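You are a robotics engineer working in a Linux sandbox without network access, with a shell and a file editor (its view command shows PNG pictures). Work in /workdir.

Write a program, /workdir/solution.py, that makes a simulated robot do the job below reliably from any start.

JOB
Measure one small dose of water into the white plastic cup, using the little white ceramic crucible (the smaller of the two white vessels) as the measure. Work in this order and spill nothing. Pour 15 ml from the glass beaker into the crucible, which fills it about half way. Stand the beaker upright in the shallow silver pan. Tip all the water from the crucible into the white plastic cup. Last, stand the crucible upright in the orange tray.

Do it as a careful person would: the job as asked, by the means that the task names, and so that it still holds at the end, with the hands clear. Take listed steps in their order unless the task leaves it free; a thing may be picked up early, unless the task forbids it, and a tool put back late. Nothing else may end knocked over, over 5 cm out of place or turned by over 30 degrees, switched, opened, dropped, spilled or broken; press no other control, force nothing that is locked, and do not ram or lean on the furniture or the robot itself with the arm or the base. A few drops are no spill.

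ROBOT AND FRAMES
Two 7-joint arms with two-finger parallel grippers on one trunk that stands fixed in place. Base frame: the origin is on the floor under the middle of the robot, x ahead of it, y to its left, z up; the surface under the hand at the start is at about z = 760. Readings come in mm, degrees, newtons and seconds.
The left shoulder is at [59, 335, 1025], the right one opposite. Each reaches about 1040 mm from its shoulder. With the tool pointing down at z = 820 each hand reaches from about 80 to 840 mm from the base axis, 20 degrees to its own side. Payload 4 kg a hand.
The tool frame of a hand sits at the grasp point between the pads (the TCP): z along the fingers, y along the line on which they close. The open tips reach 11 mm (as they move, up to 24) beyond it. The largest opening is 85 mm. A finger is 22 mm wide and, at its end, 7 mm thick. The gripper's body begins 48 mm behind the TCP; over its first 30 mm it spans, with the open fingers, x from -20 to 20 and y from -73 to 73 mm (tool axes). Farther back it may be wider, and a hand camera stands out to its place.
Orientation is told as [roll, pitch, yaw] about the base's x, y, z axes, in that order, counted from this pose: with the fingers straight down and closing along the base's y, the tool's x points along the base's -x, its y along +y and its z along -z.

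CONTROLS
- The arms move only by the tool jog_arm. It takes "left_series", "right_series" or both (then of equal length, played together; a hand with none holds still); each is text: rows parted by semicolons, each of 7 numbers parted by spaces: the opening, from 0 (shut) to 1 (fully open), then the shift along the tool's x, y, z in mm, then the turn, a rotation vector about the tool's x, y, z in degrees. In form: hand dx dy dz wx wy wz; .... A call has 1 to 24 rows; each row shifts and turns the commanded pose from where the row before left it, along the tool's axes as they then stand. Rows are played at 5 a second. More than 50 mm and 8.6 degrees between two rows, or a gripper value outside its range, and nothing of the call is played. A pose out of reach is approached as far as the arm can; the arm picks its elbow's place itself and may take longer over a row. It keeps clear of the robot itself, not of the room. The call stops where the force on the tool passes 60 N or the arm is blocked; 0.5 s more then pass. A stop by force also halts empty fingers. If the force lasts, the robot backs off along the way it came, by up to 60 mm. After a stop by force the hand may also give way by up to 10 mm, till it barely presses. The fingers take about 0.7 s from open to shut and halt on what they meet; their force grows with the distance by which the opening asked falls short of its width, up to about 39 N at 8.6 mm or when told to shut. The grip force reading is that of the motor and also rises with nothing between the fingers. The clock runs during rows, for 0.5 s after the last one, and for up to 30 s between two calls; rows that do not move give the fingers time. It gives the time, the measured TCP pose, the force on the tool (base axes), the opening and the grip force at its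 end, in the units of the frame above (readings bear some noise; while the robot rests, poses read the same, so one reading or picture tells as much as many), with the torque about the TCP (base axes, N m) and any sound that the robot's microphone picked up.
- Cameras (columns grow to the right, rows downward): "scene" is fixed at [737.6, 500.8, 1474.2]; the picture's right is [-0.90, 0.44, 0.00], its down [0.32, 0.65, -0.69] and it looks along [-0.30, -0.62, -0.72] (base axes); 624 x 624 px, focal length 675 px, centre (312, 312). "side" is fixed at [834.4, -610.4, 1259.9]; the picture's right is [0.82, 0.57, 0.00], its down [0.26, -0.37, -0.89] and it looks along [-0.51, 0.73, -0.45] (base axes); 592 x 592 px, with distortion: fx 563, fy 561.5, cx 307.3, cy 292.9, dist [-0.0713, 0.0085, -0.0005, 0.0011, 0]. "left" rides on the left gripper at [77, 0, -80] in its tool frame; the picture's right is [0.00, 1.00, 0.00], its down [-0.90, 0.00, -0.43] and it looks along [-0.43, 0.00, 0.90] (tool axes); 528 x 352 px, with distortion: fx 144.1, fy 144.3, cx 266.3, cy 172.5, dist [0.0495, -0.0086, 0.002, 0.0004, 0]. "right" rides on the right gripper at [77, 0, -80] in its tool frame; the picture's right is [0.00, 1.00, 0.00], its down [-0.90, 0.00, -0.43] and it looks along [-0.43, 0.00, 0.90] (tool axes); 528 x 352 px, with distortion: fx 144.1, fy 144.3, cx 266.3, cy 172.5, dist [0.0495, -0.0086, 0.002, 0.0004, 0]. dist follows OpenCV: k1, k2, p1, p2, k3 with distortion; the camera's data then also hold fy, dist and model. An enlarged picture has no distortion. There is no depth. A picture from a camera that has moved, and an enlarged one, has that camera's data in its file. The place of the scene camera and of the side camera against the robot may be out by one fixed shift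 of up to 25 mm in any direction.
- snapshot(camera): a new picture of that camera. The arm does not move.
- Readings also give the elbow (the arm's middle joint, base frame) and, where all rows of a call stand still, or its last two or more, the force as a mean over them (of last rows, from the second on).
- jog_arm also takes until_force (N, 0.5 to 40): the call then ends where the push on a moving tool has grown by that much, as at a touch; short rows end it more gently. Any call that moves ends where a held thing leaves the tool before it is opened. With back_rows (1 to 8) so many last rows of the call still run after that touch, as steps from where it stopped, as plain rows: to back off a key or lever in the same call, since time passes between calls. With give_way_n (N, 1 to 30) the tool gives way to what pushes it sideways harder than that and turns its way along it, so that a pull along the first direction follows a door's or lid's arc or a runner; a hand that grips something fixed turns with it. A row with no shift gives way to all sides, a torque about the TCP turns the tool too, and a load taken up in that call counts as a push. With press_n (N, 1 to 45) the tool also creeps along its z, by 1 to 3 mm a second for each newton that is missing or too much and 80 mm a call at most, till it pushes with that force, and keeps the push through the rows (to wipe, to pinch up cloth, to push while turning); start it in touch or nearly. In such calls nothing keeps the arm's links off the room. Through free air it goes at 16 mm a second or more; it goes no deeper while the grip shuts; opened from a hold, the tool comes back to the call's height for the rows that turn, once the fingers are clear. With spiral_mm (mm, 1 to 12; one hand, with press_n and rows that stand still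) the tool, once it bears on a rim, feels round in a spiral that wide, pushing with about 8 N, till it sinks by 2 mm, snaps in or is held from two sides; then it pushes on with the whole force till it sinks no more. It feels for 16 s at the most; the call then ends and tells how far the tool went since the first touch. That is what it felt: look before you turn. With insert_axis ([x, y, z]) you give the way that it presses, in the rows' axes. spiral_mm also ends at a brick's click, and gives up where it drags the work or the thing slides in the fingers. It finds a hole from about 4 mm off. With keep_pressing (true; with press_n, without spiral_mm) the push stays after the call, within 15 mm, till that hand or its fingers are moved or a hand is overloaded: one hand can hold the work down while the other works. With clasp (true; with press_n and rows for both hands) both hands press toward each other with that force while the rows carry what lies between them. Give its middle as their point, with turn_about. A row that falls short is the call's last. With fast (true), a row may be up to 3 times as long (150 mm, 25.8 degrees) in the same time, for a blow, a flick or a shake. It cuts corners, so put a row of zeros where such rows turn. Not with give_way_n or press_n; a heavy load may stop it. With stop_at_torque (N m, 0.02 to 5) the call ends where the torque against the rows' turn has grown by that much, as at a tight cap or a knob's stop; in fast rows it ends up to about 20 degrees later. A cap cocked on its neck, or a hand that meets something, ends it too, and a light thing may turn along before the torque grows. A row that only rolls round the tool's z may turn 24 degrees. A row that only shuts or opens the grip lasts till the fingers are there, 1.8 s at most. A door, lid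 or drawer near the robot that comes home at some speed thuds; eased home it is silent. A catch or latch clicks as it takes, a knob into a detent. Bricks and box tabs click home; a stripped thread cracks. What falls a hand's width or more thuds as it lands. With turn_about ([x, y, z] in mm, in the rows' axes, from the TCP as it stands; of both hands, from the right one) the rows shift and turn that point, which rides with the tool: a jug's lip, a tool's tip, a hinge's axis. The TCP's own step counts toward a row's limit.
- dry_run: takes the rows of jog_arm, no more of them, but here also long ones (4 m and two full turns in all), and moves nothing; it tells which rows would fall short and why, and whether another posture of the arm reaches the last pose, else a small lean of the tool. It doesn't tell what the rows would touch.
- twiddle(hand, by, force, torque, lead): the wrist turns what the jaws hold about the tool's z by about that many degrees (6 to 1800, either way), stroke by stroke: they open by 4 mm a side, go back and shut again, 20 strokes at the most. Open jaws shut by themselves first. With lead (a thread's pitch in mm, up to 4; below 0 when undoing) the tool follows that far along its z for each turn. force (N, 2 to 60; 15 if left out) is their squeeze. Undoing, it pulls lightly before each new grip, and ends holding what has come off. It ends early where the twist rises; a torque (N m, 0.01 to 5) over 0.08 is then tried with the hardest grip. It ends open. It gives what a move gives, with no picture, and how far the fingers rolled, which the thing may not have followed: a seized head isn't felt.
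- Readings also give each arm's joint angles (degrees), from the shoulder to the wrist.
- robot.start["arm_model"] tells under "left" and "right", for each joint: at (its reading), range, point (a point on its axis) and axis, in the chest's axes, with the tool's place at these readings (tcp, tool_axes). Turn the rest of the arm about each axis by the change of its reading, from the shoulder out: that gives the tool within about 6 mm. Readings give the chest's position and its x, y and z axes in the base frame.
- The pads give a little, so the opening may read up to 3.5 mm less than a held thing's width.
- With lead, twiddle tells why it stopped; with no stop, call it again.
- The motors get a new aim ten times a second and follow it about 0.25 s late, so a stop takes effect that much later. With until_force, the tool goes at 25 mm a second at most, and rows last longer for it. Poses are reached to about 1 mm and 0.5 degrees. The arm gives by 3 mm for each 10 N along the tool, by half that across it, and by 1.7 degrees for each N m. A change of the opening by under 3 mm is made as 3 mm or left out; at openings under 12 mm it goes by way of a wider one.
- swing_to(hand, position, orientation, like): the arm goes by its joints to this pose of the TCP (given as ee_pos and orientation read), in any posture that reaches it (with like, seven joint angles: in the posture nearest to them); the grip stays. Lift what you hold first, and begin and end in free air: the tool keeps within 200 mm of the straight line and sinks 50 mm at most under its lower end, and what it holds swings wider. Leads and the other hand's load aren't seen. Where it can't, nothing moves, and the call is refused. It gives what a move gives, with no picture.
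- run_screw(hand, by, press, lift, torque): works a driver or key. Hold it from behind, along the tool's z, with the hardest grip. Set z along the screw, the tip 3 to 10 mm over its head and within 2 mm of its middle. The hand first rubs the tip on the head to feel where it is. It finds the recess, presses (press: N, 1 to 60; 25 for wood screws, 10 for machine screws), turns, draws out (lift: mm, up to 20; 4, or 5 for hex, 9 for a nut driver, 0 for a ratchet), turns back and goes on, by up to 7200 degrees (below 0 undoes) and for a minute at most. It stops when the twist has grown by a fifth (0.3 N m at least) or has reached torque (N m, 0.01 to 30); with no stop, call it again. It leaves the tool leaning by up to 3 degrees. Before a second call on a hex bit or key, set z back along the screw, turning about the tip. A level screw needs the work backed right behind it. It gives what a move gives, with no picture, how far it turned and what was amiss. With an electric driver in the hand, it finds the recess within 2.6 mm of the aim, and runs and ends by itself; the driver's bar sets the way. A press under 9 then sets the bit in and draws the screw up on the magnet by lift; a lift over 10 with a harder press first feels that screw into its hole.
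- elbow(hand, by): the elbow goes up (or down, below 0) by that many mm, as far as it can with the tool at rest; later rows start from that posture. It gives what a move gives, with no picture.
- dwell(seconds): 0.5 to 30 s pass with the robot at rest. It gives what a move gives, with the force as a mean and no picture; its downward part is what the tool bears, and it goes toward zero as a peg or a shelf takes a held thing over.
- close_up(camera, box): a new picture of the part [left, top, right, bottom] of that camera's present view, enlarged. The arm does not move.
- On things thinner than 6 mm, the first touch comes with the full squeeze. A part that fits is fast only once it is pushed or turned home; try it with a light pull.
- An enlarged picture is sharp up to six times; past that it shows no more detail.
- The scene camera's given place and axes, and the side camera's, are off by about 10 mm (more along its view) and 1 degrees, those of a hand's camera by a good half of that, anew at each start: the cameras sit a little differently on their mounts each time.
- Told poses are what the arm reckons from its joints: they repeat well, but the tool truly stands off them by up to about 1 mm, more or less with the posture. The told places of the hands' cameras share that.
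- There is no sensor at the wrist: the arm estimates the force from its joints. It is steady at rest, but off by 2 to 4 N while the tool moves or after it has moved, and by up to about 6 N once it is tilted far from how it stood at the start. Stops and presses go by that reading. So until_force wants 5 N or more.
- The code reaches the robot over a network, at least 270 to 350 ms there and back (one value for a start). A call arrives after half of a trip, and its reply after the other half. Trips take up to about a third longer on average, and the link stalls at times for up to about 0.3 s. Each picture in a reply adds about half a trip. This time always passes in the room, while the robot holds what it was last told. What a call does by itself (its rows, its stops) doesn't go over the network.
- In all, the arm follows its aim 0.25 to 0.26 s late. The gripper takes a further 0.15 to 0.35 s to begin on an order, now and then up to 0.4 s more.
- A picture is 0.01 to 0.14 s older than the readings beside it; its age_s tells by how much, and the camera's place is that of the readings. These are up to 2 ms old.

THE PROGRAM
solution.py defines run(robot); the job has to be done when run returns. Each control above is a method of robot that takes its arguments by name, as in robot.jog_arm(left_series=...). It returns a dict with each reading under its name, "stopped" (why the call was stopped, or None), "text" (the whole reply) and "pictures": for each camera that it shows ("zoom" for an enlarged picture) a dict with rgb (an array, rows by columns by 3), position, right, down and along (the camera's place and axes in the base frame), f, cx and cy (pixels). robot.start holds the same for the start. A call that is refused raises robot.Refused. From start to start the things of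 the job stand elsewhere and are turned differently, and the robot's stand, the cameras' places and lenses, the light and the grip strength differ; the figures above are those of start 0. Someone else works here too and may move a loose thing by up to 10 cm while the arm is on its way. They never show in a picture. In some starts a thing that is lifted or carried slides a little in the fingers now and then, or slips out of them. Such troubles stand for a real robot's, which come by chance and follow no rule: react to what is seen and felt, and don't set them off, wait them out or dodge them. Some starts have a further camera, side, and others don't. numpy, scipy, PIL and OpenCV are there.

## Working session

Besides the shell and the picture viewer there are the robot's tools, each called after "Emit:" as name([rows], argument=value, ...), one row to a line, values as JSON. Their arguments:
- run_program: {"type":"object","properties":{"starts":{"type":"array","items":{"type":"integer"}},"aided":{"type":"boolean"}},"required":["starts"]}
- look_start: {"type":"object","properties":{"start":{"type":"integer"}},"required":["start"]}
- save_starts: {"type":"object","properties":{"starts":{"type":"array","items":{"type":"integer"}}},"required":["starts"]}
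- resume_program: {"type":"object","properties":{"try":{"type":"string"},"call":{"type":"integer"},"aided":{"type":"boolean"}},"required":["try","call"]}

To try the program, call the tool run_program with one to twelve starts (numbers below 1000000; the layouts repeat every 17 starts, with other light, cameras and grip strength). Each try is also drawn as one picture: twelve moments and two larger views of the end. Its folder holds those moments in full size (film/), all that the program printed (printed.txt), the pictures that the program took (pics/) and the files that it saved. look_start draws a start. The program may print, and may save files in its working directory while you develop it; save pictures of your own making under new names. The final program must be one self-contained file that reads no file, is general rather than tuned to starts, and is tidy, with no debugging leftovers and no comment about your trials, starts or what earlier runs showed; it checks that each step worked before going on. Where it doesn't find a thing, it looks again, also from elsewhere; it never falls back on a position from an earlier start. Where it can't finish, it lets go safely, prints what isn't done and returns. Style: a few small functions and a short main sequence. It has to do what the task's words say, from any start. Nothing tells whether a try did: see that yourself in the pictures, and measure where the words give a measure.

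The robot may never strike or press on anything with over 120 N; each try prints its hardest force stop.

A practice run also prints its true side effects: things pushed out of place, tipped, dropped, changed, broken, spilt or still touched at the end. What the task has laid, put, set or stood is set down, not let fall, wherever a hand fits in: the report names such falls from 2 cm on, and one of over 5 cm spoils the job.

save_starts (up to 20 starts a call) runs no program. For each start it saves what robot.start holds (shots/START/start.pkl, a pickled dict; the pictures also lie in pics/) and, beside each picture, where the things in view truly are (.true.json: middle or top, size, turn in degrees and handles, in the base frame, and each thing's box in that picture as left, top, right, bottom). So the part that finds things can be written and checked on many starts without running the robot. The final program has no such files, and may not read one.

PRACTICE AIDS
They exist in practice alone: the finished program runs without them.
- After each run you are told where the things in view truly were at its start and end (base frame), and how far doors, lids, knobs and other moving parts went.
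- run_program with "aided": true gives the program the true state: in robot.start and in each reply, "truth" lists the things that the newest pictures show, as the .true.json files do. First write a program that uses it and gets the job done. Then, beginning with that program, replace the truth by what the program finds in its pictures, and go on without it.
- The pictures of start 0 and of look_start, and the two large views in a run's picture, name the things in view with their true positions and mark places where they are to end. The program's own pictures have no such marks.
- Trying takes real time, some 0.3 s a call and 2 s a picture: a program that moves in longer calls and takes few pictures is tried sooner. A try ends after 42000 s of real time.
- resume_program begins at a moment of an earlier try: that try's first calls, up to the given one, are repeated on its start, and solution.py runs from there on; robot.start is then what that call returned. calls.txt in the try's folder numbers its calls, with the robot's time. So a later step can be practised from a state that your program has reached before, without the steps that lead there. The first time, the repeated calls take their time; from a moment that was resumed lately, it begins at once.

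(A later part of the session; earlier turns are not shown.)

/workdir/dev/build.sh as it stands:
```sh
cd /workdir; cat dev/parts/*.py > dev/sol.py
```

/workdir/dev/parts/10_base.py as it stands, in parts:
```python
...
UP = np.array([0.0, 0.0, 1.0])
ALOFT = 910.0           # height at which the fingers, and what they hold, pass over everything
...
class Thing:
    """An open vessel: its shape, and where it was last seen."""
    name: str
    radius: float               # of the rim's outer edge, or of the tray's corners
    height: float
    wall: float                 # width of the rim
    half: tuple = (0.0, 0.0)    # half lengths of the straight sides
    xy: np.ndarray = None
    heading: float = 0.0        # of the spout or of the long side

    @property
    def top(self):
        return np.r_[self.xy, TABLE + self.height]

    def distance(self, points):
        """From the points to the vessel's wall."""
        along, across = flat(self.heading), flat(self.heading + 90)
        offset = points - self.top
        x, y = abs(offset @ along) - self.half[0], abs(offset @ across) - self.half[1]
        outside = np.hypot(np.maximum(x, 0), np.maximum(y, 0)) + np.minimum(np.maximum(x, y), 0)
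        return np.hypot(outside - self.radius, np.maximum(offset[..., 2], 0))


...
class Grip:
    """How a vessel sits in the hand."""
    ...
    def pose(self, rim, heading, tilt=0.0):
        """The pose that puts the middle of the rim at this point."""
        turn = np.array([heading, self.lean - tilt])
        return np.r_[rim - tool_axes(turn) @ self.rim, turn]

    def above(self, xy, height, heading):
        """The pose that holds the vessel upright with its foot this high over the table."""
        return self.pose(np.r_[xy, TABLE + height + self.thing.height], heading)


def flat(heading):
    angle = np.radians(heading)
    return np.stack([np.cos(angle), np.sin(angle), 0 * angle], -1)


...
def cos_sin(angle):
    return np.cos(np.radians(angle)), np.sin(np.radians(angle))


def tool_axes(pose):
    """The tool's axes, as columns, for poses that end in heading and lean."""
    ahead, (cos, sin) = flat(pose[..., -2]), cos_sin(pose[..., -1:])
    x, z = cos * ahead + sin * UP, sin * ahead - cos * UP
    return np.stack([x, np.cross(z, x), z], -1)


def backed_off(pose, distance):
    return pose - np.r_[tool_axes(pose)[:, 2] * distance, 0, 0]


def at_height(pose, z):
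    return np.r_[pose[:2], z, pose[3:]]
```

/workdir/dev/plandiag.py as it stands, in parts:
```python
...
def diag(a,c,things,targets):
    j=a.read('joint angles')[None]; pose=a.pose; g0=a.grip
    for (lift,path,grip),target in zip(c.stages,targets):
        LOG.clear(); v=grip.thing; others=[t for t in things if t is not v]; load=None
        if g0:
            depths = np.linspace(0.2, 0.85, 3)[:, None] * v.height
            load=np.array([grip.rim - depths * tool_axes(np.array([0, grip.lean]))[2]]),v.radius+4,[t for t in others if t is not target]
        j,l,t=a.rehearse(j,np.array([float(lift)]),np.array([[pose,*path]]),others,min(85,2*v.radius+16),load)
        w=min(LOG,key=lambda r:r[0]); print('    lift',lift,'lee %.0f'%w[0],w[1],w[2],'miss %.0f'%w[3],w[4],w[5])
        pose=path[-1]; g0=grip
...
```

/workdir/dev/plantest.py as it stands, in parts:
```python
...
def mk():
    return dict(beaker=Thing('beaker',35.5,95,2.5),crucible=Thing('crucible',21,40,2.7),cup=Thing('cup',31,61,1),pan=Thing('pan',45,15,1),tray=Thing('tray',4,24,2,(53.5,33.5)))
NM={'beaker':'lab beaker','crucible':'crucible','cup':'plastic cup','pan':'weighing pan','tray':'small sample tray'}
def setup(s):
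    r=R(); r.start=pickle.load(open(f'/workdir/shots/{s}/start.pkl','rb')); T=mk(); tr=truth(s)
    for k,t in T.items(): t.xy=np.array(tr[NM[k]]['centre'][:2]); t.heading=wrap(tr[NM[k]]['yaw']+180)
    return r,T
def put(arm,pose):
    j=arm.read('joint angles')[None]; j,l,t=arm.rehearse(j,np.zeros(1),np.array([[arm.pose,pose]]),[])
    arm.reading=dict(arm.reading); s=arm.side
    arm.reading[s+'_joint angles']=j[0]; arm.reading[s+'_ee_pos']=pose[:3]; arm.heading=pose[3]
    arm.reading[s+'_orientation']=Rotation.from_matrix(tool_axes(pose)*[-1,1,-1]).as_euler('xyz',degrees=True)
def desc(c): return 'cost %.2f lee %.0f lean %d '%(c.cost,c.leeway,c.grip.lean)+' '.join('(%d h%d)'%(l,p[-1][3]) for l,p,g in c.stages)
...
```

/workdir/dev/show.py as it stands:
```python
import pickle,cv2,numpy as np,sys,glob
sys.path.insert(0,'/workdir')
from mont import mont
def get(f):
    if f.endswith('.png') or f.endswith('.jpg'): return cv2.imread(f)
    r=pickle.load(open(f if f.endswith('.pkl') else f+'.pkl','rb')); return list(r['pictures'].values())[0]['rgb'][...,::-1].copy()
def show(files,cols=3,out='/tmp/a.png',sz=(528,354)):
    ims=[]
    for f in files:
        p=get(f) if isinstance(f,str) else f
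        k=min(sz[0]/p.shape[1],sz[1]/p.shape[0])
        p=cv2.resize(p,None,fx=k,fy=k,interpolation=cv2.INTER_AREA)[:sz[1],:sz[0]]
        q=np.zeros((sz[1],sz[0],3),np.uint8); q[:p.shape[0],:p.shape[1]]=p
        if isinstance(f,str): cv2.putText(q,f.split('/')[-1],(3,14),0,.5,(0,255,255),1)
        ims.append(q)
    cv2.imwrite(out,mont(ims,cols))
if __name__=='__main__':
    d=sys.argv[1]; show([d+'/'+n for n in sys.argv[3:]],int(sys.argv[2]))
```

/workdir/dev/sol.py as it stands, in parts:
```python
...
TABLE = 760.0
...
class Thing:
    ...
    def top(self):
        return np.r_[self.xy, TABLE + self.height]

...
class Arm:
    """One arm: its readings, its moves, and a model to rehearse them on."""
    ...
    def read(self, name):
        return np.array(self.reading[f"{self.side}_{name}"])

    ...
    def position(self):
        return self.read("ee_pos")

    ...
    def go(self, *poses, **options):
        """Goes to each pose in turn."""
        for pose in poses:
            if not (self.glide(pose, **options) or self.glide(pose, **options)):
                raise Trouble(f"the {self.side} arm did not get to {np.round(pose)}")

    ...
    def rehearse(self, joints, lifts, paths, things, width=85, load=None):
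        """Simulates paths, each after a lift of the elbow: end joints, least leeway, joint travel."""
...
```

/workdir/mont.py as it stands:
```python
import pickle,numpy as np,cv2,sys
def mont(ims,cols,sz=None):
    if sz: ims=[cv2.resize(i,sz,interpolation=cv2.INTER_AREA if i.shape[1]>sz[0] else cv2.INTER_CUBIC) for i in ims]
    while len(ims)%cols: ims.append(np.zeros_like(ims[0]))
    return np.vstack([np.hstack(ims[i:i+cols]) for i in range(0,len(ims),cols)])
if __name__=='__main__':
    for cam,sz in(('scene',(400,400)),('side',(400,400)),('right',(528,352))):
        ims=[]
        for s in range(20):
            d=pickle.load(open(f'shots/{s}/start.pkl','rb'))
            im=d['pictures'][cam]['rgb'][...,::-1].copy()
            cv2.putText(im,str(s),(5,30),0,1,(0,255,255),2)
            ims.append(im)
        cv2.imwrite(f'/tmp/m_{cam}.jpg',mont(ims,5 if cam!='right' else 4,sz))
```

Emit:
save_starts(starts=[20,21,22,23,24,25,26,27,28,29,30,31,32,33,35,36,37,38,39,40])

```text
shots/20: start.pkl, pics/000_scene.true.json, pics/000_right.true.json, pics/000_left.true.json, pics/000_side.true.json
shots/21: start.pkl, pics/000_scene.true.json, pics/000_right.true.json, pics/000_left.true.json, pics/000_side.true.json
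shots/22: start.pkl, pics/000_scene.true.json, pics/000_right.true.json, pics/000_left.true.json, pics/000_side.true.json
shots/23: start.pkl, pics/000_scene.true.json, pics/000_right.true.json, pics/000_left.true.json, pics/000_side.true.json
shots/24: start.pkl, pics/000_scene.true.json, pics/000_right.true.json, pics/000_left.true.json, pics/000_side.true.json
shots/25: start.pkl, pics/000_scene.true.json, pics/000_right.true.json, pics/000_left.true.json, pics/000_side.true.json
shots/26: start.pkl, pics/000_scene.true.json, pics/000_right.true.json, pics/000_left.true.json, pics/000_side.true.json
shots/27: start.pkl, pics/000_scene.true.json, pics/000_right.true.json, pics/000_left.true.json, pics/000_side.true.json
shots/28: start.pkl, pics/000_scene.true.json, pics/000_right.true.json, pics/000_left.true.json, pics/000_side.true.json
shots/29: start.pkl, pics/000_scene.true.json, pics/000_right.true.json, pics/000_left.true.json, pics/000_side.true.json
shots/30: start.pkl, pics/000_scene.true.json, pics/000_right.true.json, pics/000_left.true.json, pics/000_side.true.json
shots/31: start.pkl, pics/000_scene.true.json, pics/000_right.true.json, pics/000_left.true.json, pics/000_side.true.json
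shots/32: start.pkl, pics/000_scene.true.json, pics/000_right.true.json, pics/000_left.true.json, pics/000_side.true.json
shots/33: start.pkl, pics/000_scene.true.json, pics/000_right.true.json, pics/000_left.true.json, pics/000_side.true.json
shots/35: start.pkl, pics/000_scene.true.json, pics/000_right.true.json, pics/000_left.true.json, pics/000_side.true.json
shots/36: start.pkl, pics/000_scene.true.json, pics/000_right.true.json, pics/000_left.true.json, pics/000_side.true.json
shots/37: start.pkl, pics/000_scene.true.json, pics/000_right.true.json, pics/000_left.true.json, pics/000_side.true.json
shots/38: start.pkl, pics/000_scene.true.json, pics/000_right.true.json, pics/000_left.true.json, pics/000_side.true.json
shots/39: start.pkl, pics/000_scene.true.json, pics/000_right.true.json, pics/000_left.true.json, pics/000_side.true.json
shots/40: start.pkl, pics/000_scene.true.json, pics/000_right.true.json, pics/000_left.true.json, pics/000_side.true.json
```

```bash
cd /workdir; python3 - <<'E'
import sys; sys.path.insert(0,'dev')
from show import *
ims=[]
for s in (3,10,11,14,16,19):
    st=pickle.load(open(f'shots/{s}/start.pkl','rb'))
    for c in ('scene','right'): ims.append(st['pictures'][c]['rgb'][...,::-1].copy())
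show(ims[0::2],3,'/tmp/a.png',(520,520))
print({k:(v if k!='rgb' else v.shape) for k,v in st['pictures']['right'].items()}); print([k for k in st])
E
```

```text
{'position': array([ 332.3, -210.4, 1238.5]), 'right': array([2.0e-04, 1.0e+00, 2.2e-03]), 'down': array([ 0.9022, -0.0011,  0.4313]), 'along': array([ 0.4313,  0.0018, -0.9022]), 'f': 144.1, 'cx': 266.3, 'cy': 172.5, 'fy': 144.3, 'dist': array([ 0.0495, -0.0086,  0.002 ,  0.0004,  0.    ]), 'model': 'radial', 'age_s': 0.045, 'rgb': (352, 528, 3)}
['stopped', 'text', 'clock', 'left_ee_pos', 'left_orientation', 'left_wrist_force', 'left_moment', 'left_gripper_width', 'left_finger_force', 'left_joint angles', 'left_elbow', 'right_ee_pos', 'right_orientation', 'right_wrist_force', 'right_moment', 'right_gripper_width', 'right_finger_force', 'right_joint angles', 'right_elbow', 'chest position', 'chest axes', 'pictures', 'arm_model']
```

View /tmp/a.png

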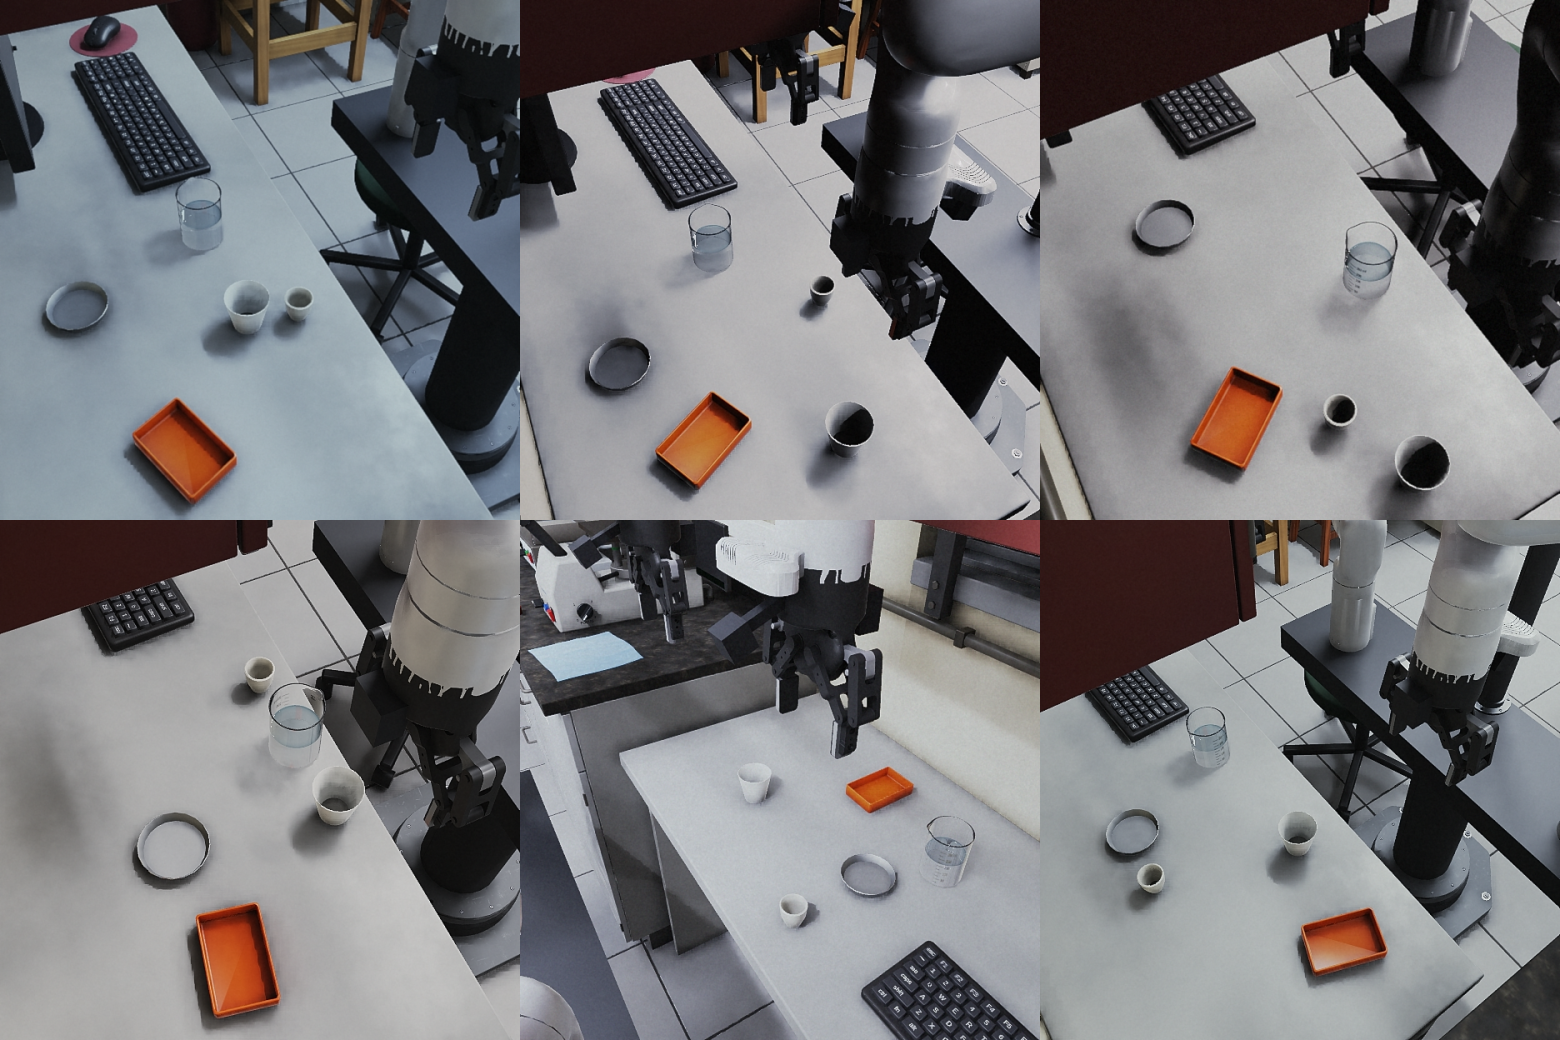

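```bash
cd /workdir; cat > dev/parts/30_vision.py <<'E'
class View:
    """A picture and its camera, with the camera's known mounting error taken out."""

    def __init__(self, picture, error=np.zeros(6)):
        axes = np.stack([picture[key] for key in ("right", "down", "along")], 1)
        self.position = picture["position"] + axes @ error[:3]
        self.axes = axes @ Rotation.from_rotvec(error[3:], degrees=True).as_matrix()
        self.picture = picture

    def pixels(self, points):
        lens, local = self.picture, (points - self.position) @ self.axes
        x, y = np.moveaxis(local[..., :2] / np.maximum(local[..., 2:], 1), -1, 0)
        k1, k2, p1, p2 = lens.get("dist", np.zeros(4))[:4]
        square = np.minimum(x * x + y * y, 4)
        scale = 1 + k1 * square + k2 * square ** 2
        x, y = (x * scale + 2 * p1 * x * y + p2 * (square + 2 * x * x),
                y * scale + 2 * p2 * x * y + p1 * (square + 2 * y * y))
        return np.stack([lens["cx"] + lens["f"] * x, lens["cy"] + lens.get("fy", lens["f"]) * y], -1)

    def colours(self, points, blur=0.6):
        """The logarithm of red, green and blue at a grid of points; NaN outside the picture."""
        image = cv2.GaussianBlur(np.log(self.picture["rgb"].astype("f4") + 20), (0, 0), blur)
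        return cv2.remap(image, self.pixels(points).astype("f4"), None, cv2.INTER_LINEAR, borderValue=[np.nan] * 3)

    def onto(self, point, z):
        """Where the ray through the point meets the height z."""
        return self.position + (point - self.position) * (z - self.position[2]) / (point[2] - self.position[2])


def grid(low, high, cell, z):
    x, y = np.meshgrid(np.arange(low[0], high[0], cell), np.arange(low[1], high[1], cell))
    return np.stack([x, y, np.full_like(x, z)], -1, dtype=float)


def ring_scores(view, points, radius, cell):
    """For each point of a flat grid, how well the edges around it follow a circle: up to 1."""
    grey = view.colours(points).mean(2)
    slope = np.nan_to_num(cv2.Sobel(grey, -1, 1, 0) + 1j * cv2.Sobel(grey, -1, 0, 1)) / 8
    way = cv2.GaussianBlur(np.dstack([(slope ** 2).real, (slope ** 2).imag, abs(slope) ** 2]), (0, 0), 0.8)
    reach = int(radius / cell) + 3
    y, x = np.mgrid[-reach:reach + 1, -reach:reach + 1]
    ring = np.exp(-(np.hypot(x, y) - radius / cell) ** 2)
    kernel = ring / ring.sum() * np.exp(2j * np.arctan2(y, x))
    return sum(cv2.filter2D(way[..., k] / (way[..., 2] + 0.015 ** 2), -1, part, borderType=cv2.BORDER_CONSTANT)
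               for k, part in enumerate((kernel.real, kernel.imag)))


def orange(colours):
    red, green, blue = np.moveaxis(np.nan_to_num(colours), -1, 0)
    return (red - blue > 0.8) & (red - green > 0.25) & (green - blue > 0.15)


def presence(view, thing, points, cell):
    """For each point of a flat grid, how much it looks like the middle of the thing's top."""
    if thing.name == "tray":
        return cv2.GaussianBlur(orange(view.colours(points)).astype(float), (0, 0), 30 / cell)
    return ring_scores(view, points, thing.radius - thing.wall / 2, cell)
E
cat > dev/coarse.py <<'E'
import sys; sys.path.insert(0,'/workdir/dev')
from plantest import *
import glob
def maps(views,t,slack):
    pts=grid((300,-370),(870,380),2.,TABLE+t.height)
    out=[]
    for k,v in views.items():
        m=presence(v,t,pts,2.); n=slack.get(k,6)
        out.append(cv2.GaussianBlur(cv2.dilate(m,cv2.getStructuringElement(cv2.MORPH_ELLIPSE,(2*n+1,)*2)),(0,0),3))
    return pts,np.array(out)
if __name__=='__main__':
  for s in sorted(int(f.split('/')[-1]) for f in glob.glob('/workdir/shots/*')):
    r,T=setup(s); views={k:View(p) for k,p in r.start['pictures'].items()}; line='%2d %d'%(s,len(views))
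    for k,t in T.items():
        pts,M=maps(views,t,{'scene':12,'side':12,'left':8,'right':8}); m=M.mean(0)
        d=np.linalg.norm(pts[...,:2]-t.xy,axis=2); near=d<25; i=np.where(near,m,-9).argmax()
        free=np.all([np.linalg.norm(pts[...,:2]-o.xy,axis=2)>45 for o in T.values()],0)
        line+=' | %s %.2f oth %.2f bg %.2f e%2d'%(k[:3],m.flat[i],m[(d>45)&~free].max(),m[free].max(),d.flat[i])
    print(line)
E
sh dev/build.sh; python3 dev/coarse.py
```

```text
 0 4 | bea 0.74 oth 0.37 bg 0.46 e 3 | cru 0.76 oth 0.49 bg 0.39 e 6 | cup 0.66 oth 0.51 bg 0.48 e 5 | pan 0.80 oth 0.45 bg 0.40 e 4 | tra 0.63 oth 0.02 bg 0.60 e17
 1 4 | bea 0.76 oth 0.30 bg 0.36 e 2 | cru 0.54 oth 0.40 bg 0.31 e 4 | cup 0.50 oth 0.51 bg 0.40 e 6 | pan 0.67 oth 0.47 bg 0.38 e 5 | tra 0.77 oth 0.13 bg 0.72 e17
 2 4 | bea 0.69 oth 0.41 bg 0.45 e17 | cru 0.60 oth 0.50 bg 0.46 e17 | cup 0.66 oth 0.47 bg 0.43 e14 | pan 0.54 oth 0.41 bg 0.43 e18 | tra 0.80 oth 0.08 bg 0.73 e18
 3 4 | bea 0.65 oth 0.27 bg 0.34 e 8 | cru 0.70 oth 0.51 bg 0.40 e 4 | cup 0.62 oth 0.57 bg 0.39 e 4 | pan 0.52 oth 0.40 bg 0.39 e 5 | tra 0.77 oth 0.01 bg 0.68 e 5
 4 4 | bea 0.64 oth 0.36 bg 0.37 e 8 | cru 0.75 oth 0.59 bg 0.39 e 9 | cup 0.82 oth 0.57 bg 0.45 e 4 | pan 0.76 oth 0.48 bg 0.42 e12 | tra 0.79 oth 0.11 bg 0.72 e 3
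 5 4 | bea 0.55 oth 0.23 bg 0.29 e14 | cru 0.63 oth 0.35 bg 0.33 e 1 | cup 0.54 oth 0.45 bg 0.34 e 1 | pan 0.54 oth 0.44 bg 0.33 e10 | tra 0.81 oth 0.00 bg 0.74 e 9
 6 4 | bea 0.59 oth 0.38 bg 0.38 e 7 | cru 0.59 oth 0.38 bg 0.35 e 8 | cup 0.36 oth 0.56 bg 0.40 e 4 | pan 0.57 oth 0.40 bg 0.36 e14 | tra 0.67 oth 0.38 bg 0.68 e24
 7 4 | bea 0.74 oth 0.35 bg 0.44 e 3 | cru 0.69 oth 0.49 bg 0.43 e 6 | cup 0.81 oth 0.62 bg 0.52 e 8 | pan 0.71 oth 0.50 bg 0.49 e 6 | tra 0.77 oth 0.00 bg 0.72 e 8
 8 4 | bea 0.56 oth 0.26 bg 0.36 e16 | cru 0.62 oth 0.54 bg 0.38 e 7 | cup 0.61 oth 0.50 bg 0.41 e 3 | pan 0.63 oth 0.48 bg 0.39 e 7 | tra 0.74 oth 0.00 bg 0.69 e12
 9 4 | bea 0.63 oth 0.25 bg 0.36 e14 | cru 0.60 oth 0.49 bg 0.38 e 2 | cup 0.61 oth 0.54 bg 0.41 e 2 | pan 0.57 oth 0.37 bg 0.39 e21 | tra 0.61 oth 0.15 bg 0.60 e24
10 4 | bea 0.77 oth 0.36 bg 0.36 e 4 | cru 0.78 oth 0.56 bg 0.37 e 9 | cup 0.77 oth 0.59 bg 0.49 e15 | pan 0.60 oth 0.47 bg 0.42 e 6 | tra 0.68 oth 0.02 bg 0.65 e24
11 4 | bea 0.83 oth 0.34 bg 0.42 e 5 | cru 0.67 oth 0.48 bg 0.38 e 9 | cup 0.78 oth 0.62 bg 0.39 e 7 | pan 0.73 oth 0.44 bg 0.41 e10 | tra 0.64 oth 0.28 bg 0.62 e24
12 4 | bea 0.65 oth 0.33 bg 0.38 e 7 | cru 0.65 oth 0.55 bg 0.43 e 4 | cup 0.64 oth 0.48 bg 0.38 e 3 | pan 0.70 oth 0.48 bg 0.40 e 2 | tra 0.78 oth 0.09 bg 0.71 e 6
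13 4 | bea 0.70 oth 0.34 bg 0.44 e 9 | cru 0.67 oth 0.52 bg 0.36 e 6 | cup 0.62 oth 0.47 bg 0.47 e 5 | pan 0.67 oth 0.45 bg 0.44 e10 | tra 0.73 oth 0.34 bg 0.67 e13
14 4 | bea 0.78 oth 0.41 bg 0.41 e 6 | cru 0.71 oth 0.58 bg 0.46 e 5 | cup 0.72 oth 0.65 bg 0.48 e 5 | pan 0.70 oth 0.47 bg 0.41 e 6 | tra 0.77 oth 0.10 bg 0.71 e12
15 4 | bea 0.56 oth 0.25 bg 0.39 e11 | cru 0.68 oth 0.42 bg 0.35 e 9 | cup 0.67 oth 0.48 bg 0.45 e10 | pan 0.53 oth 0.46 bg 0.41 e 4 | tra 0.76 oth 0.18 bg 0.69 e 5
16 4 | bea 0.43 oth 0.40 bg 0.42 e22 | cru 0.64 oth 0.36 bg 0.43 e 6 | cup 0.54 oth 0.49 bg 0.47 e 6 | pan 0.67 oth 0.41 bg 0.39 e 4 | tra 0.75 oth 0.00 bg 0.70 e 7
17 4 | bea 0.75 oth 0.33 bg 0.37 e 1 | cru 0.63 oth 0.35 bg 0.37 e10 | cup 0.55 oth 0.58 bg 0.34 e12 | pan 0.78 oth 0.38 bg 0.35 e 7 | tra 0.65 oth 0.04 bg 0.63 e24
18 4 | bea 0.75 oth 0.30 bg 0.43 e10 | cru 0.65 oth 0.53 bg 0.45 e 7 | cup 0.66 oth 0.57 bg 0.41 e 5 | pan 0.73 oth 0.46 bg 0.49 e 7 | tra 0.78 oth 0.04 bg 0.72 e 8
19 4 | bea 0.70 oth 0.39 bg 0.42 e 5 | cru 0.54 oth 0.49 bg 0.44 e 3 | cup 0.68 oth 0.52 bg 0.47 e 5 | pan 0.77 oth 0.47 bg 0.42 e 9 | tra 0.75 oth 0.03 bg 0.70 e15
20 4 | bea 0.74 oth 0.25 bg 0.38 e 9 | cru 0.70 oth 0.46 bg 0.38 e11 | cup 0.63 oth 0.53 bg 0.45 e10 | pan 0.60 oth 0.43 bg 0.49 e23 | tra 0.80 oth 0.02 bg 0.74 e21
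21 4 | bea 0.61 oth 0.31 bg 0.37 e 2 | cru 0.57 oth 0.57 bg 0.41 e16 | cup 0.55 oth 0.46 bg 0.35 e 4 | pan 0.50 oth 0.42 bg 0.34 e 5 | tra 0.69 oth 0.13 bg 0.58 e 8
22 4 | bea 0.57 oth 0.24 bg 0.37 e10 | cru 0.48 oth 0.44 bg 0.38 e13 | cup 0.51 oth 0.59 bg 0.41 e18 | pan 0.41 oth 0.35 bg 0.40 e20 | tra 0.57 oth 0.01 bg 0.58 e24
23 4 | bea 0.68 oth 0.31 bg 0.38 e15 | cru 0.64 oth 0.42 bg 0.45 e10 | cup 0.65 oth 0.61 bg 0.40 e10 | pan 0.66 oth 0.44 bg 0.43 e14 | tra 0.78 oth 0.07 bg 0.73 e13
24 4 | bea 0.73 oth 0.40 bg 0.51 e 5 | cru 0.65 oth 0.52 bg 0.48 e 8 | cup 0.78 oth 0.51 bg 0.48 e 7 | pan 0.73 oth 0.50 bg 0.45 e 3 | tra 0.75 oth 0.00 bg 0.71 e14
25 4 | bea 0.61 oth 0.31 bg 0.38 e12 | cru 0.67 oth 0.54 bg 0.42 e11 | cup 0.67 oth 0.50 bg 0.40 e12 | pan 0.69 oth 0.45 bg 0.40 e 7 | tra 0.77 oth 0.00 bg 0.74 e20
26 4 | bea 0.75 oth 0.37 bg 0.40 e 4 | cru 0.61 oth 0.36 bg 0.36 e 2 | cup 0.77 oth 0.52 bg 0.39 e 2 | pan 0.60 oth 0.37 bg 0.40 e 2 | tra 0.70 oth 0.11 bg 0.67 e24
27 4 | bea 0.68 oth 0.34 bg 0.35 e11 | cru 0.68 oth 0.47 bg 0.35 e10 | cup 0.68 oth 0.57 bg 0.40 e16 | pan 0.57 oth 0.44 bg 0.38 e12 | tra 0.80 oth 0.05 bg 0.74 e15
28 4 | bea 0.69 oth 0.27 bg 0.35 e 6 | cru 0.57 oth 0.44 bg 0.35 e 8 | cup 0.70 oth 0.54 bg 0.38 e 4 | pan 0.67 oth 0.47 bg 0.41 e 8 | tra 0.75 oth 0.34 bg 0.73 e16
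29 4 | bea 0.70 oth 0.30 bg 0.45 e 8 | cru 0.67 oth 0.56 bg 0.43 e 7 | cup 0.70 oth 0.53 bg 0.37 e 5 | pan 0.69 oth 0.50 bg 0.48 e16 | tra 0.76 oth 0.13 bg 0.73 e18
30 4 | bea 0.83 oth 0.35 bg 0.52 e 7 | cru 0.77 oth 0.62 bg 0.40 e10 | cup 0.73 oth 0.54 bg 0.46 e11 | pan 0.73 oth 0.47 bg 0.46 e12 | tra 0.76 oth 0.38 bg 0.72 e20
31 4 | bea 0.64 oth 0.43 bg 0.44 e 7 | cru 0.61 oth 0.62 bg 0.45 e 8 | cup 0.57 oth 0.50 bg 0.46 e 6 | pan 0.59 oth 0.48 bg 0.43 e16 | tra 0.72 oth 0.08 bg 0.66 e14
32 4 | bea 0.58 oth 0.25 bg 0.39 e 2 | cru 0.54 oth 0.35 bg 0.36 e 3 | cup 0.64 oth 0.45 bg 0.32 e 5 | pan 0.62 oth 0.36 bg 0.47 e16 | tra 0.76 oth 0.35 bg 0.71 e10
33 4 | bea 0.58 oth 0.38 bg 0.34 e 7 | cru 0.68 oth 0.46 bg 0.39 e 4 | cup 0.61 oth 0.39 bg 0.39 e 5 | pan 0.67 oth 0.48 bg 0.38 e 4 | tra 0.77 oth 0.00 bg 0.71 e 9
35 4 | bea 0.73 oth 0.30 bg 0.40 e 4 | cru 0.67 oth 0.47 bg 0.44 e 5 | cup 0.63 oth 0.52 bg 0.43 e 2 | pan 0.77 oth 0.46 bg 0.39 e 3 | tra 0.77 oth 0.05 bg 0.69 e 7
36 4 | bea 0.59 oth 0.34 bg 0.41 e 4 | cru 0.47 oth 0.50 bg 0.39 e11 | cup 0.53 oth 0.57 bg 0.43 e10 | pan 0.55 oth 0.42 bg 0.39 e11 | tra 0.72 oth 0.09 bg 0.66 e15
37 4 | bea 0.77 oth 0.26 bg 0.36 e 2 | cru 0.72 oth 0.47 bg 0.36 e 1 | cup 0.62 oth 0.52 bg 0.43 e 0 | pan 0.63 oth 0.45 bg 0.38 e 5 | tra 0.80 oth 0.01 bg 0.73 e11
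38 4 | bea 0.67 oth 0.39 bg 0.35 e 4 | cru 0.75 oth 0.65 bg 0.41 e 2 | cup 0.75 oth 0.51 bg 0.37 e 6 | pan 0.72 oth 0.48 bg 0.42 e 5 | tra 0.70 oth 0.13 bg 0.62 e 5
39 4 | bea 0.63 oth 0.28 bg 0.40 e11 | cru 0.69 oth 0.41 bg 0.39 e10 | cup 0.65 oth 0.60 bg 0.38 e 7 | pan 0.61 oth 0.50 bg 0.45 e16 | tra 0.79 oth 0.00 bg 0.74 e16
40 4 | bea 0.74 oth 0.31 bg 0.36 e 3 | cru 0.67 oth 0.40 bg 0.39 e 5 | cup 0.75 oth 0.55 bg 0.45 e 2 | pan 0.77 oth 0.45 bg 0.41 e 8 | tra 0.76 oth 0.17 bg 0.70 e10
```

```bash
cd /workdir; python3 dev/show.py runs 3 007_start17/pre 007_start17/p0 007_start17/p2 007_start51/pre 007_start51/p0 007_start51/p2 007_start68/dry 007_start68/p0 007_start68/p2
```

```text
(no output)
```

View /tmp/a.png

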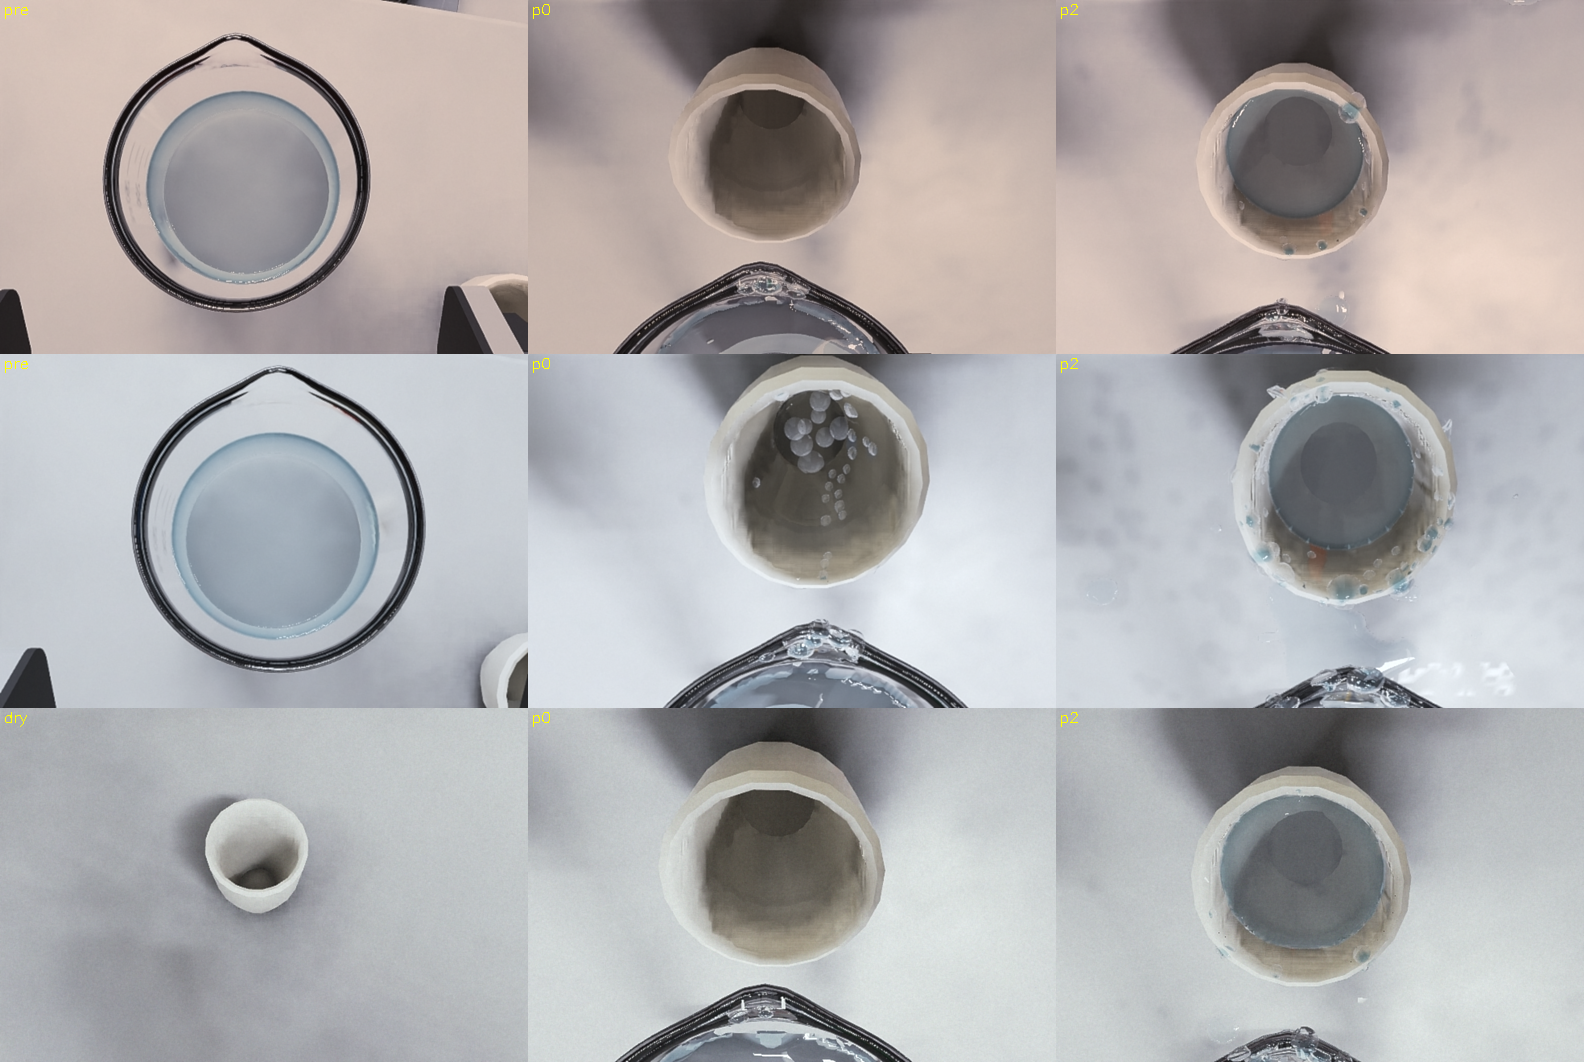

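```bash
cd /workdir; cat > dev/parts/40_plan.py <<'E'
@dataclass
class Course:
    """A rehearsed way through one or more stages of a job."""
    pose: np.ndarray
    joints: np.ndarray
    grip: Grip
    cost: float = 0.0
    leeway: float = np.inf
    stages: list = field(default_factory=list)      # (lift of the elbow, path, grip) for each


def headings(pose, step=15):
    """Headings that the wrist may be able to turn to."""
    return pose[3] + np.arange(-270, 271, step)


def grasp_paths(thing):
    """Stage: over the thing, down beside it, and in along the fingers."""
    def options(pose, _):
        beaker = thing.name == "beaker"
        turns = thing.heading + np.array([-360, 0, 360]) if beaker else headings(pose, 20)
        for heading, lean, share in product(turns, (0, 10, 20, 30, 40) if beaker else (35, 45, 55), (0.2, 0.8)):
            cos, sin = cos_sin(lean)
            grip = Grip(thing, lean, np.array([sin, 0, -cos]) * (27 if beaker else 9))
            held = grip.above(thing.xy, thing.foot, heading)
            near = backed_off(held, 75)
            over = at_height(near, ALOFT)
            between = np.r_[(pose[:3] + over[:3]) / 2, pose[3:] + share * (over - pose)[3:]]
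            if abs(heading - pose[3]) < 330:
                yield [between, over, near, held], grip, abs(lean - (30 if beaker else 45)) / 100
    return options, thing


def tilted(grip, target, heading, tilt, gap=0.0):
    """The pose that has the held vessel's lip over the target, as low as is safe."""
    vessel, (cos, sin) = grip.thing, cos_sin(tilt)
    if vessel.name == "beaker":
        reach, short = 39.5, 3.0
        height = max(2 + vessel.height * cos - 4.5 * sin, target.height + 12) + max(0, 40 - tilt)
    else:
        reach, short = vessel.radius, 5.0
        height = target.height + max(5 + vessel.height * cos - 8 * sin, 10)
    lip = np.r_[target.xy, TABLE + height + gap] - short * flat(heading)
    return grip.pose(lip - reach * (cos * flat(heading) - sin * UP), heading, tilt)


def pour_paths(target, tilts):
    """Stage: up, across upright, round to a heading while beginning to tip, over, and back."""
    def options(pose, grip):
        for heading, swing in product(headings(pose), (-70, 0, 70)):
            arrival = at_height(grip.above(target.xy - 40 * flat(heading + swing)[:2], 0, heading + swing), ALOFT)
            curve = [tilted(grip, target, heading, tilt) for tilt in tilts]
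            turned = at_height(curve[0], ALOFT)
            yield [at_height(pose, ALOFT), arrival, turned, *curve, curve[0], turned], grip, abs(swing) / 1000
    return options, target


def place_paths(target):
    """Stage: upright, across to where the target is in view, over it, down, and out."""
    def options(pose, grip):
        for heading, swing in product(headings(pose), (-70, 0, 70)):
            risen = np.r_[pose[:2], ALOFT, pose[3] + swing, grip.lean]
            down = grip.above(target.xy, target.floor, heading)
            over, out = at_height(down, ALOFT), backed_off(down, 75)
            short = over - np.r_[(60 + 1.5 * grip.lean) * flat(heading), 0, 0]
            yield [risen, short, over, down, out, at_height(out, ALOFT)], grip, abs(swing) / 1000
    return options, target


def rehearse_stage(arm, courses, stage, things, lifts):
    """Extends each course by each option. Keeps the best few for each way of holding the vessel."""
    options, target = stage
    trials = [(course, lift, np.array([course.pose, *path]), grip, bias) for course in courses
              for path, grip, bias in options(course.pose, course.grip) for lift in lifts]
    vessel, load = trials[0][3] and trials[0][3].thing, None
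    others = [thing for thing in things if thing is not vessel]
    if courses[0].grip:
        depths = np.linspace(0.2, 0.85, 3)[:, None] * vessel.height
        spots = [grip.rim - depths * tool_axes(np.array([0, grip.lean]))[2] for _, _, _, grip, _ in trials]
        load = np.array(spots), vessel.radius + 4, [thing for thing in others if thing is not target]
    joints, leeway, travel = arm.rehearse(
        np.array([trial[0].joints for trial in trials]), np.array([trial[1] for trial in trials], float),
        np.array([trial[2] for trial in trials]), others, vessel.gape if vessel else 85, load)
    costs = np.exp(-np.maximum(leeway, -5) / 12) + np.maximum(-leeway, 0) / 2 + travel / 2500
    longer = [Course(path[-1], end, grip, course.cost + bias + cost, min(course.leeway, least),
                     course.stages + [(lift, path[1:], grip)])
              for (course, lift, path, grip, bias), end, least, cost in zip(trials, joints, leeway, costs)]
    kept = {}
    for course in sorted(longer, key=lambda course: course.cost):
        kind = kept.setdefault(course.grip and course.grip.lean, [])
        if len(kind) < 3 and all(abs(course.pose[3] - other.pose[3]) > 40 for other in kind):
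            kind.append(course)
    best = sorted((course for kind in kept.values() for course in kind), key=lambda course: course.cost)
    return [course for course in best if course.cost < best[0].cost + 3][:8]


def best_course(arm, stages, things):
    """The safest way through the stages from where the arm is."""
    courses, lifts = [Course(arm.pose, arm.read("joint angles"), arm.grip)], (0, -70, -150, -240, 70)
    for stage in stages:
        courses, lifts = rehearse_stage(arm, courses, stage, things, lifts), (0, -70, 70)
    return courses[0]


E
python3 - <<'E'
p='/workdir/dev/parts/10_base.py'; s=open(p).read()
s=s.replace('''    half: tuple = (0.0, 0.0)    # half lengths of the straight sides
    xy: np.ndarray = None
    heading: float = 0.0        # of the spout or of the long side

    @property
    def top(self):
        return np.r_[self.xy, TABLE + self.height]
''','''    floor: float = 0.0          # height of the surface inside
    half: tuple = (0.0, 0.0)    # half lengths of the straight sides
    xy: np.ndarray = None
    foot: float = 0.0           # height of what it stands on
    heading: float = 0.0        # of the spout or of the long side

    @property
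    def top(self):
        return np.r_[self.xy, TABLE + self.foot + self.height]

    @property
    def gape(self):
        """How far the fingers open to take it or to let it go."""
        return min(85, 2 * self.radius + 14)
''')
open(p,'w').write(s)
p='/workdir/dev/plantest.py'; s=open(p).read()
s=s.replace("Thing('pan',45,15,1),tray=Thing('tray',4,24,2,(53.5,33.5))","Thing('pan',45,15,1,4),tray=Thing('tray',4,24,2,2,(53.5,33.5))")
s=s[:s.index("if __name__")]+'''def bjob(T): return [grasp_paths(T['beaker']),pour_paths(T['crucible'],(30,42,52,63)),place_paths(T['pan'])]
def cjob(T): return [grasp_paths(T['crucible']),pour_paths(T['cup'],(30,50,80,110)),place_paths(T['tray'])]
'''
open(p,'w').write(s)
p='/workdir/dev/plandiag.py'; s=open(p).read()
s=s[:s.index("if __name__")].replace("min(85,2*v.radius+16)","v.gape").replace("print('    lift',lift,'lee %.0f'%w[0],w[1],w[2],'miss %.0f'%w[3],w[4],w[5])","w[0]<8 and print('    lift',lift,'lee %.0f'%w[0],w[1],w[2],'miss %.0f'%w[3],w[4],w[5])")+'''if __name__=='__main__':
  for s in map(int,sys.argv[1:]):
    r,T=setup(s); things=list(T.values()); t0=time.time()
    a=Arm(r,'right'); put(a,np.array([370,-160,950,180,0.])); put(a,np.array([400,-160,910,0,30.])); put(a,np.array([390,-160,910,90,15.]))
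    c=best_course(a,bjob(T),things)
    print(s,'B',desc(c),'%.1fs'%(time.time()-t0)); diag(a,c,things,[None,T['crucible'],T['pan']])
    T['beaker'].xy=T['pan'].xy; t0=time.time()
    a=Arm(r,'left'); put(a,np.array([370,160,950,-180,0.])); put(a,np.array([400,160,910,0,30.])); put(a,np.array([390,160,910,-90,15.]))
    c=best_course(a,cjob(T),things)
    print(s,'C',desc(c),'%.1fs'%(time.time()-t0)); diag(a,c,things,[None,T['cup'],T['tray']])
'''
open(p,'w').write(s)
E
sh dev/build.sh; python3 dev/plandiag.py $(seq 0 16)
```

```text
0 B cost 1.12 lee 10 lean 20 (-70 h190) (0 h-5) (0 h-50) 3.3s
0 C cost 1.01 lee 11 lean 45 (0 h-140) (0 h-95) (0 h40) 4.0s
1 B cost 1.39 lee 8 lean 40 (0 h-160) (0 h65) (0 h65) 3.6s
    lift 0 lee 8 jlim 5 miss 0 [ 461. -204.  910. -160.   40.] [  37.   57.   43.   63.  -22.  109. -157.]
1 C cost 1.22 lee 9 lean 35 (0 h60) (0 h-135) (0 h-60) 3.9s
    lift 0 lee 7 jlim 5 miss 0 [ 505.  140.  854. -135.  -75.] [ 37.  68. -36. 100.  88. 109.  13.]
2 B cost 60.83 lee -111 lean 40 (-240 h8) (70 h-52) (70 h-37) 1.5s
    lift -240 lee -3 jlim 3 miss 0 [ 457. -210.  885.    8.   40.] [ -27.   51.  -84.  144.  111.   71. -120.]
    lift 70 lee -260 jlim 3 miss 51 [692.  20. 833. -52. -18.] [ 23.  83. -62. -10.  47. 110. -71.]
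    lift 70 lee 3 cab 15 miss 1 [690.  23. 910. -17.  25.] [ 28.  56. -26.  53.  47.  67. -74.]
2 C cost 1.01 lee 13 lean 35 (0 h-60) (-70 h45) (0 h75) 3.9s
3 B cost 0.78 lee 17 lean 30 (70 h-92) (70 h43) (-70 h58) 2.4s
3 C cost 1.14 lee 13 lean 45 (-150 h20) (-70 h50) (0 h20) 4.2s
4 B cost 1.11 lee 9 lean 40 (0 h5) (0 h125) (0 h95) 3.4s
4 C cost 12.12 lee -20 lean 45 (0 h-120) (-70 h-165) (70 h-105) 3.0s
    lift -70 lee -19 jlim 0 miss 0 [ 488.  254.  854. -165.  -65.] [185. -71. 132. 151. 126. 118.   7.]
5 B cost 0.98 lee 15 lean 30 (-240 h4) (0 h-11) (-70 h-26) 3.4s
5 C cost 1.10 lee 15 lean 45 (0 h-60) (70 h-135) (0 h45) 4.9s
6 B cost 0.82 lee 16 lean 20 (-70 h-81) (0 h114) (-70 h69) 3.1s
6 C cost 0.98 lee 16 lean 35 (0 h-100) (0 h-100) (-70 h20) 4.5s
7 B cost 1.03 lee 13 lean 40 (-150 h-61) (0 h-31) (0 h-31) 3.3s
7 C cost 1.02 lee 12 lean 35 (0 h-80) (0 h-95) (0 h-50) 3.9s
8 B cost 0.36 lee 24 lean 30 (0 h53) (-70 h98) (0 h83) 3.4s
8 C cost 1.25 lee 8 lean 45 (0 h-60) (-70 h30) (70 h105) 4.9s
    lift 70 lee 6 jlim 5 miss 0 [548. 173. 910. 105.  45.] [  27.   61.  -21.   50. -138. -110.   32.]
9 B cost 1.22 lee 12 lean 20 (-70 h184) (0 h79) (-70 h64) 3.9s
9 C cost 1.09 lee 13 lean 35 (0 h-100) (0 h-100) (0 h35) 4.1s
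10 B cost 0.67 lee 23 lean 30 (0 h-106) (0 h89) (-70 h59) 2.8s
10 C cost 0.84 lee 15 lean 45 (0 h-100) (0 h-100) (0 h-70) 4.9s
11 B cost 430.00 lee -693 lean 0 (-70 h-63) (-70 h192) (0 h102) 1.3s
    lift -70 lee -749 jlim 3 miss 144 [615. 181. 910. 157. -15.] [ 72.  86. -62. -27.  87. 103. 138.]
    lift 0 lee -609 jlim 3 miss 118 [630. 204. 910. 157. -15.] [ 67.  85. -65. -20.  90. 101. 137.]
11 C cost 7.50 lee -9 lean 35 (0 h80) (-70 h-85) (0 h-70) 3.6s
    lift -70 lee -9 bench 2 miss 0 [532. 328. 859. -85.   5.] [-36.  48. -57.  96.  40.  59.  52.]
    lift 0 lee 3 instr 13 miss 0 [532. 328. 910. -85.  35.] [-57.  59. -72.  92.  22.  59.  75.]
12 B cost 1.62 lee 10 lean 10 (70 h-103) (-70 h-58) (-70 h-58) 2.3s
12 C cost 0.87 lee 15 lean 45 (0 h-100) (0 h-115) (0 h-10) 6.0s
13 B cost 1.07 lee 14 lean 20 (-70 h199) (0 h-11) (0 h-11) 4.8s
13 C cost 1.15 lee 12 lean 35 (-150 h40) (70 h40) (-70 h-50) 4.2s
14 B cost 0.76 lee 20 lean 20 (-70 h192) (0 h102) (-70 h102) 4.7s
14 C cost 1.32 lee 8 lean 45 (0 h-100) (0 h95) (0 h20) 4.9s
    lift 0 lee 8 tray 4 miss 0 [580. 171. 793.  20.  45.] [ 22.  49. -20. 117. -72. -52.  28.]
15 B cost 1.83 lee 9 lean 10 (-150 h171) (0 h141) (-70 h21) 2.2s
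15 C cost 0.96 lee 15 lean 35 (0 h-80) (0 h-95) (70 h-110) 4.8s
16 B cost 1.44 lee 11 lean 10 (-150 h132) (0 h132) (0 h102) 2.1s
16 C cost 0.82 lee 15 lean 45 (0 h-100) (0 h-115) (0 h-85) 5.0s
```

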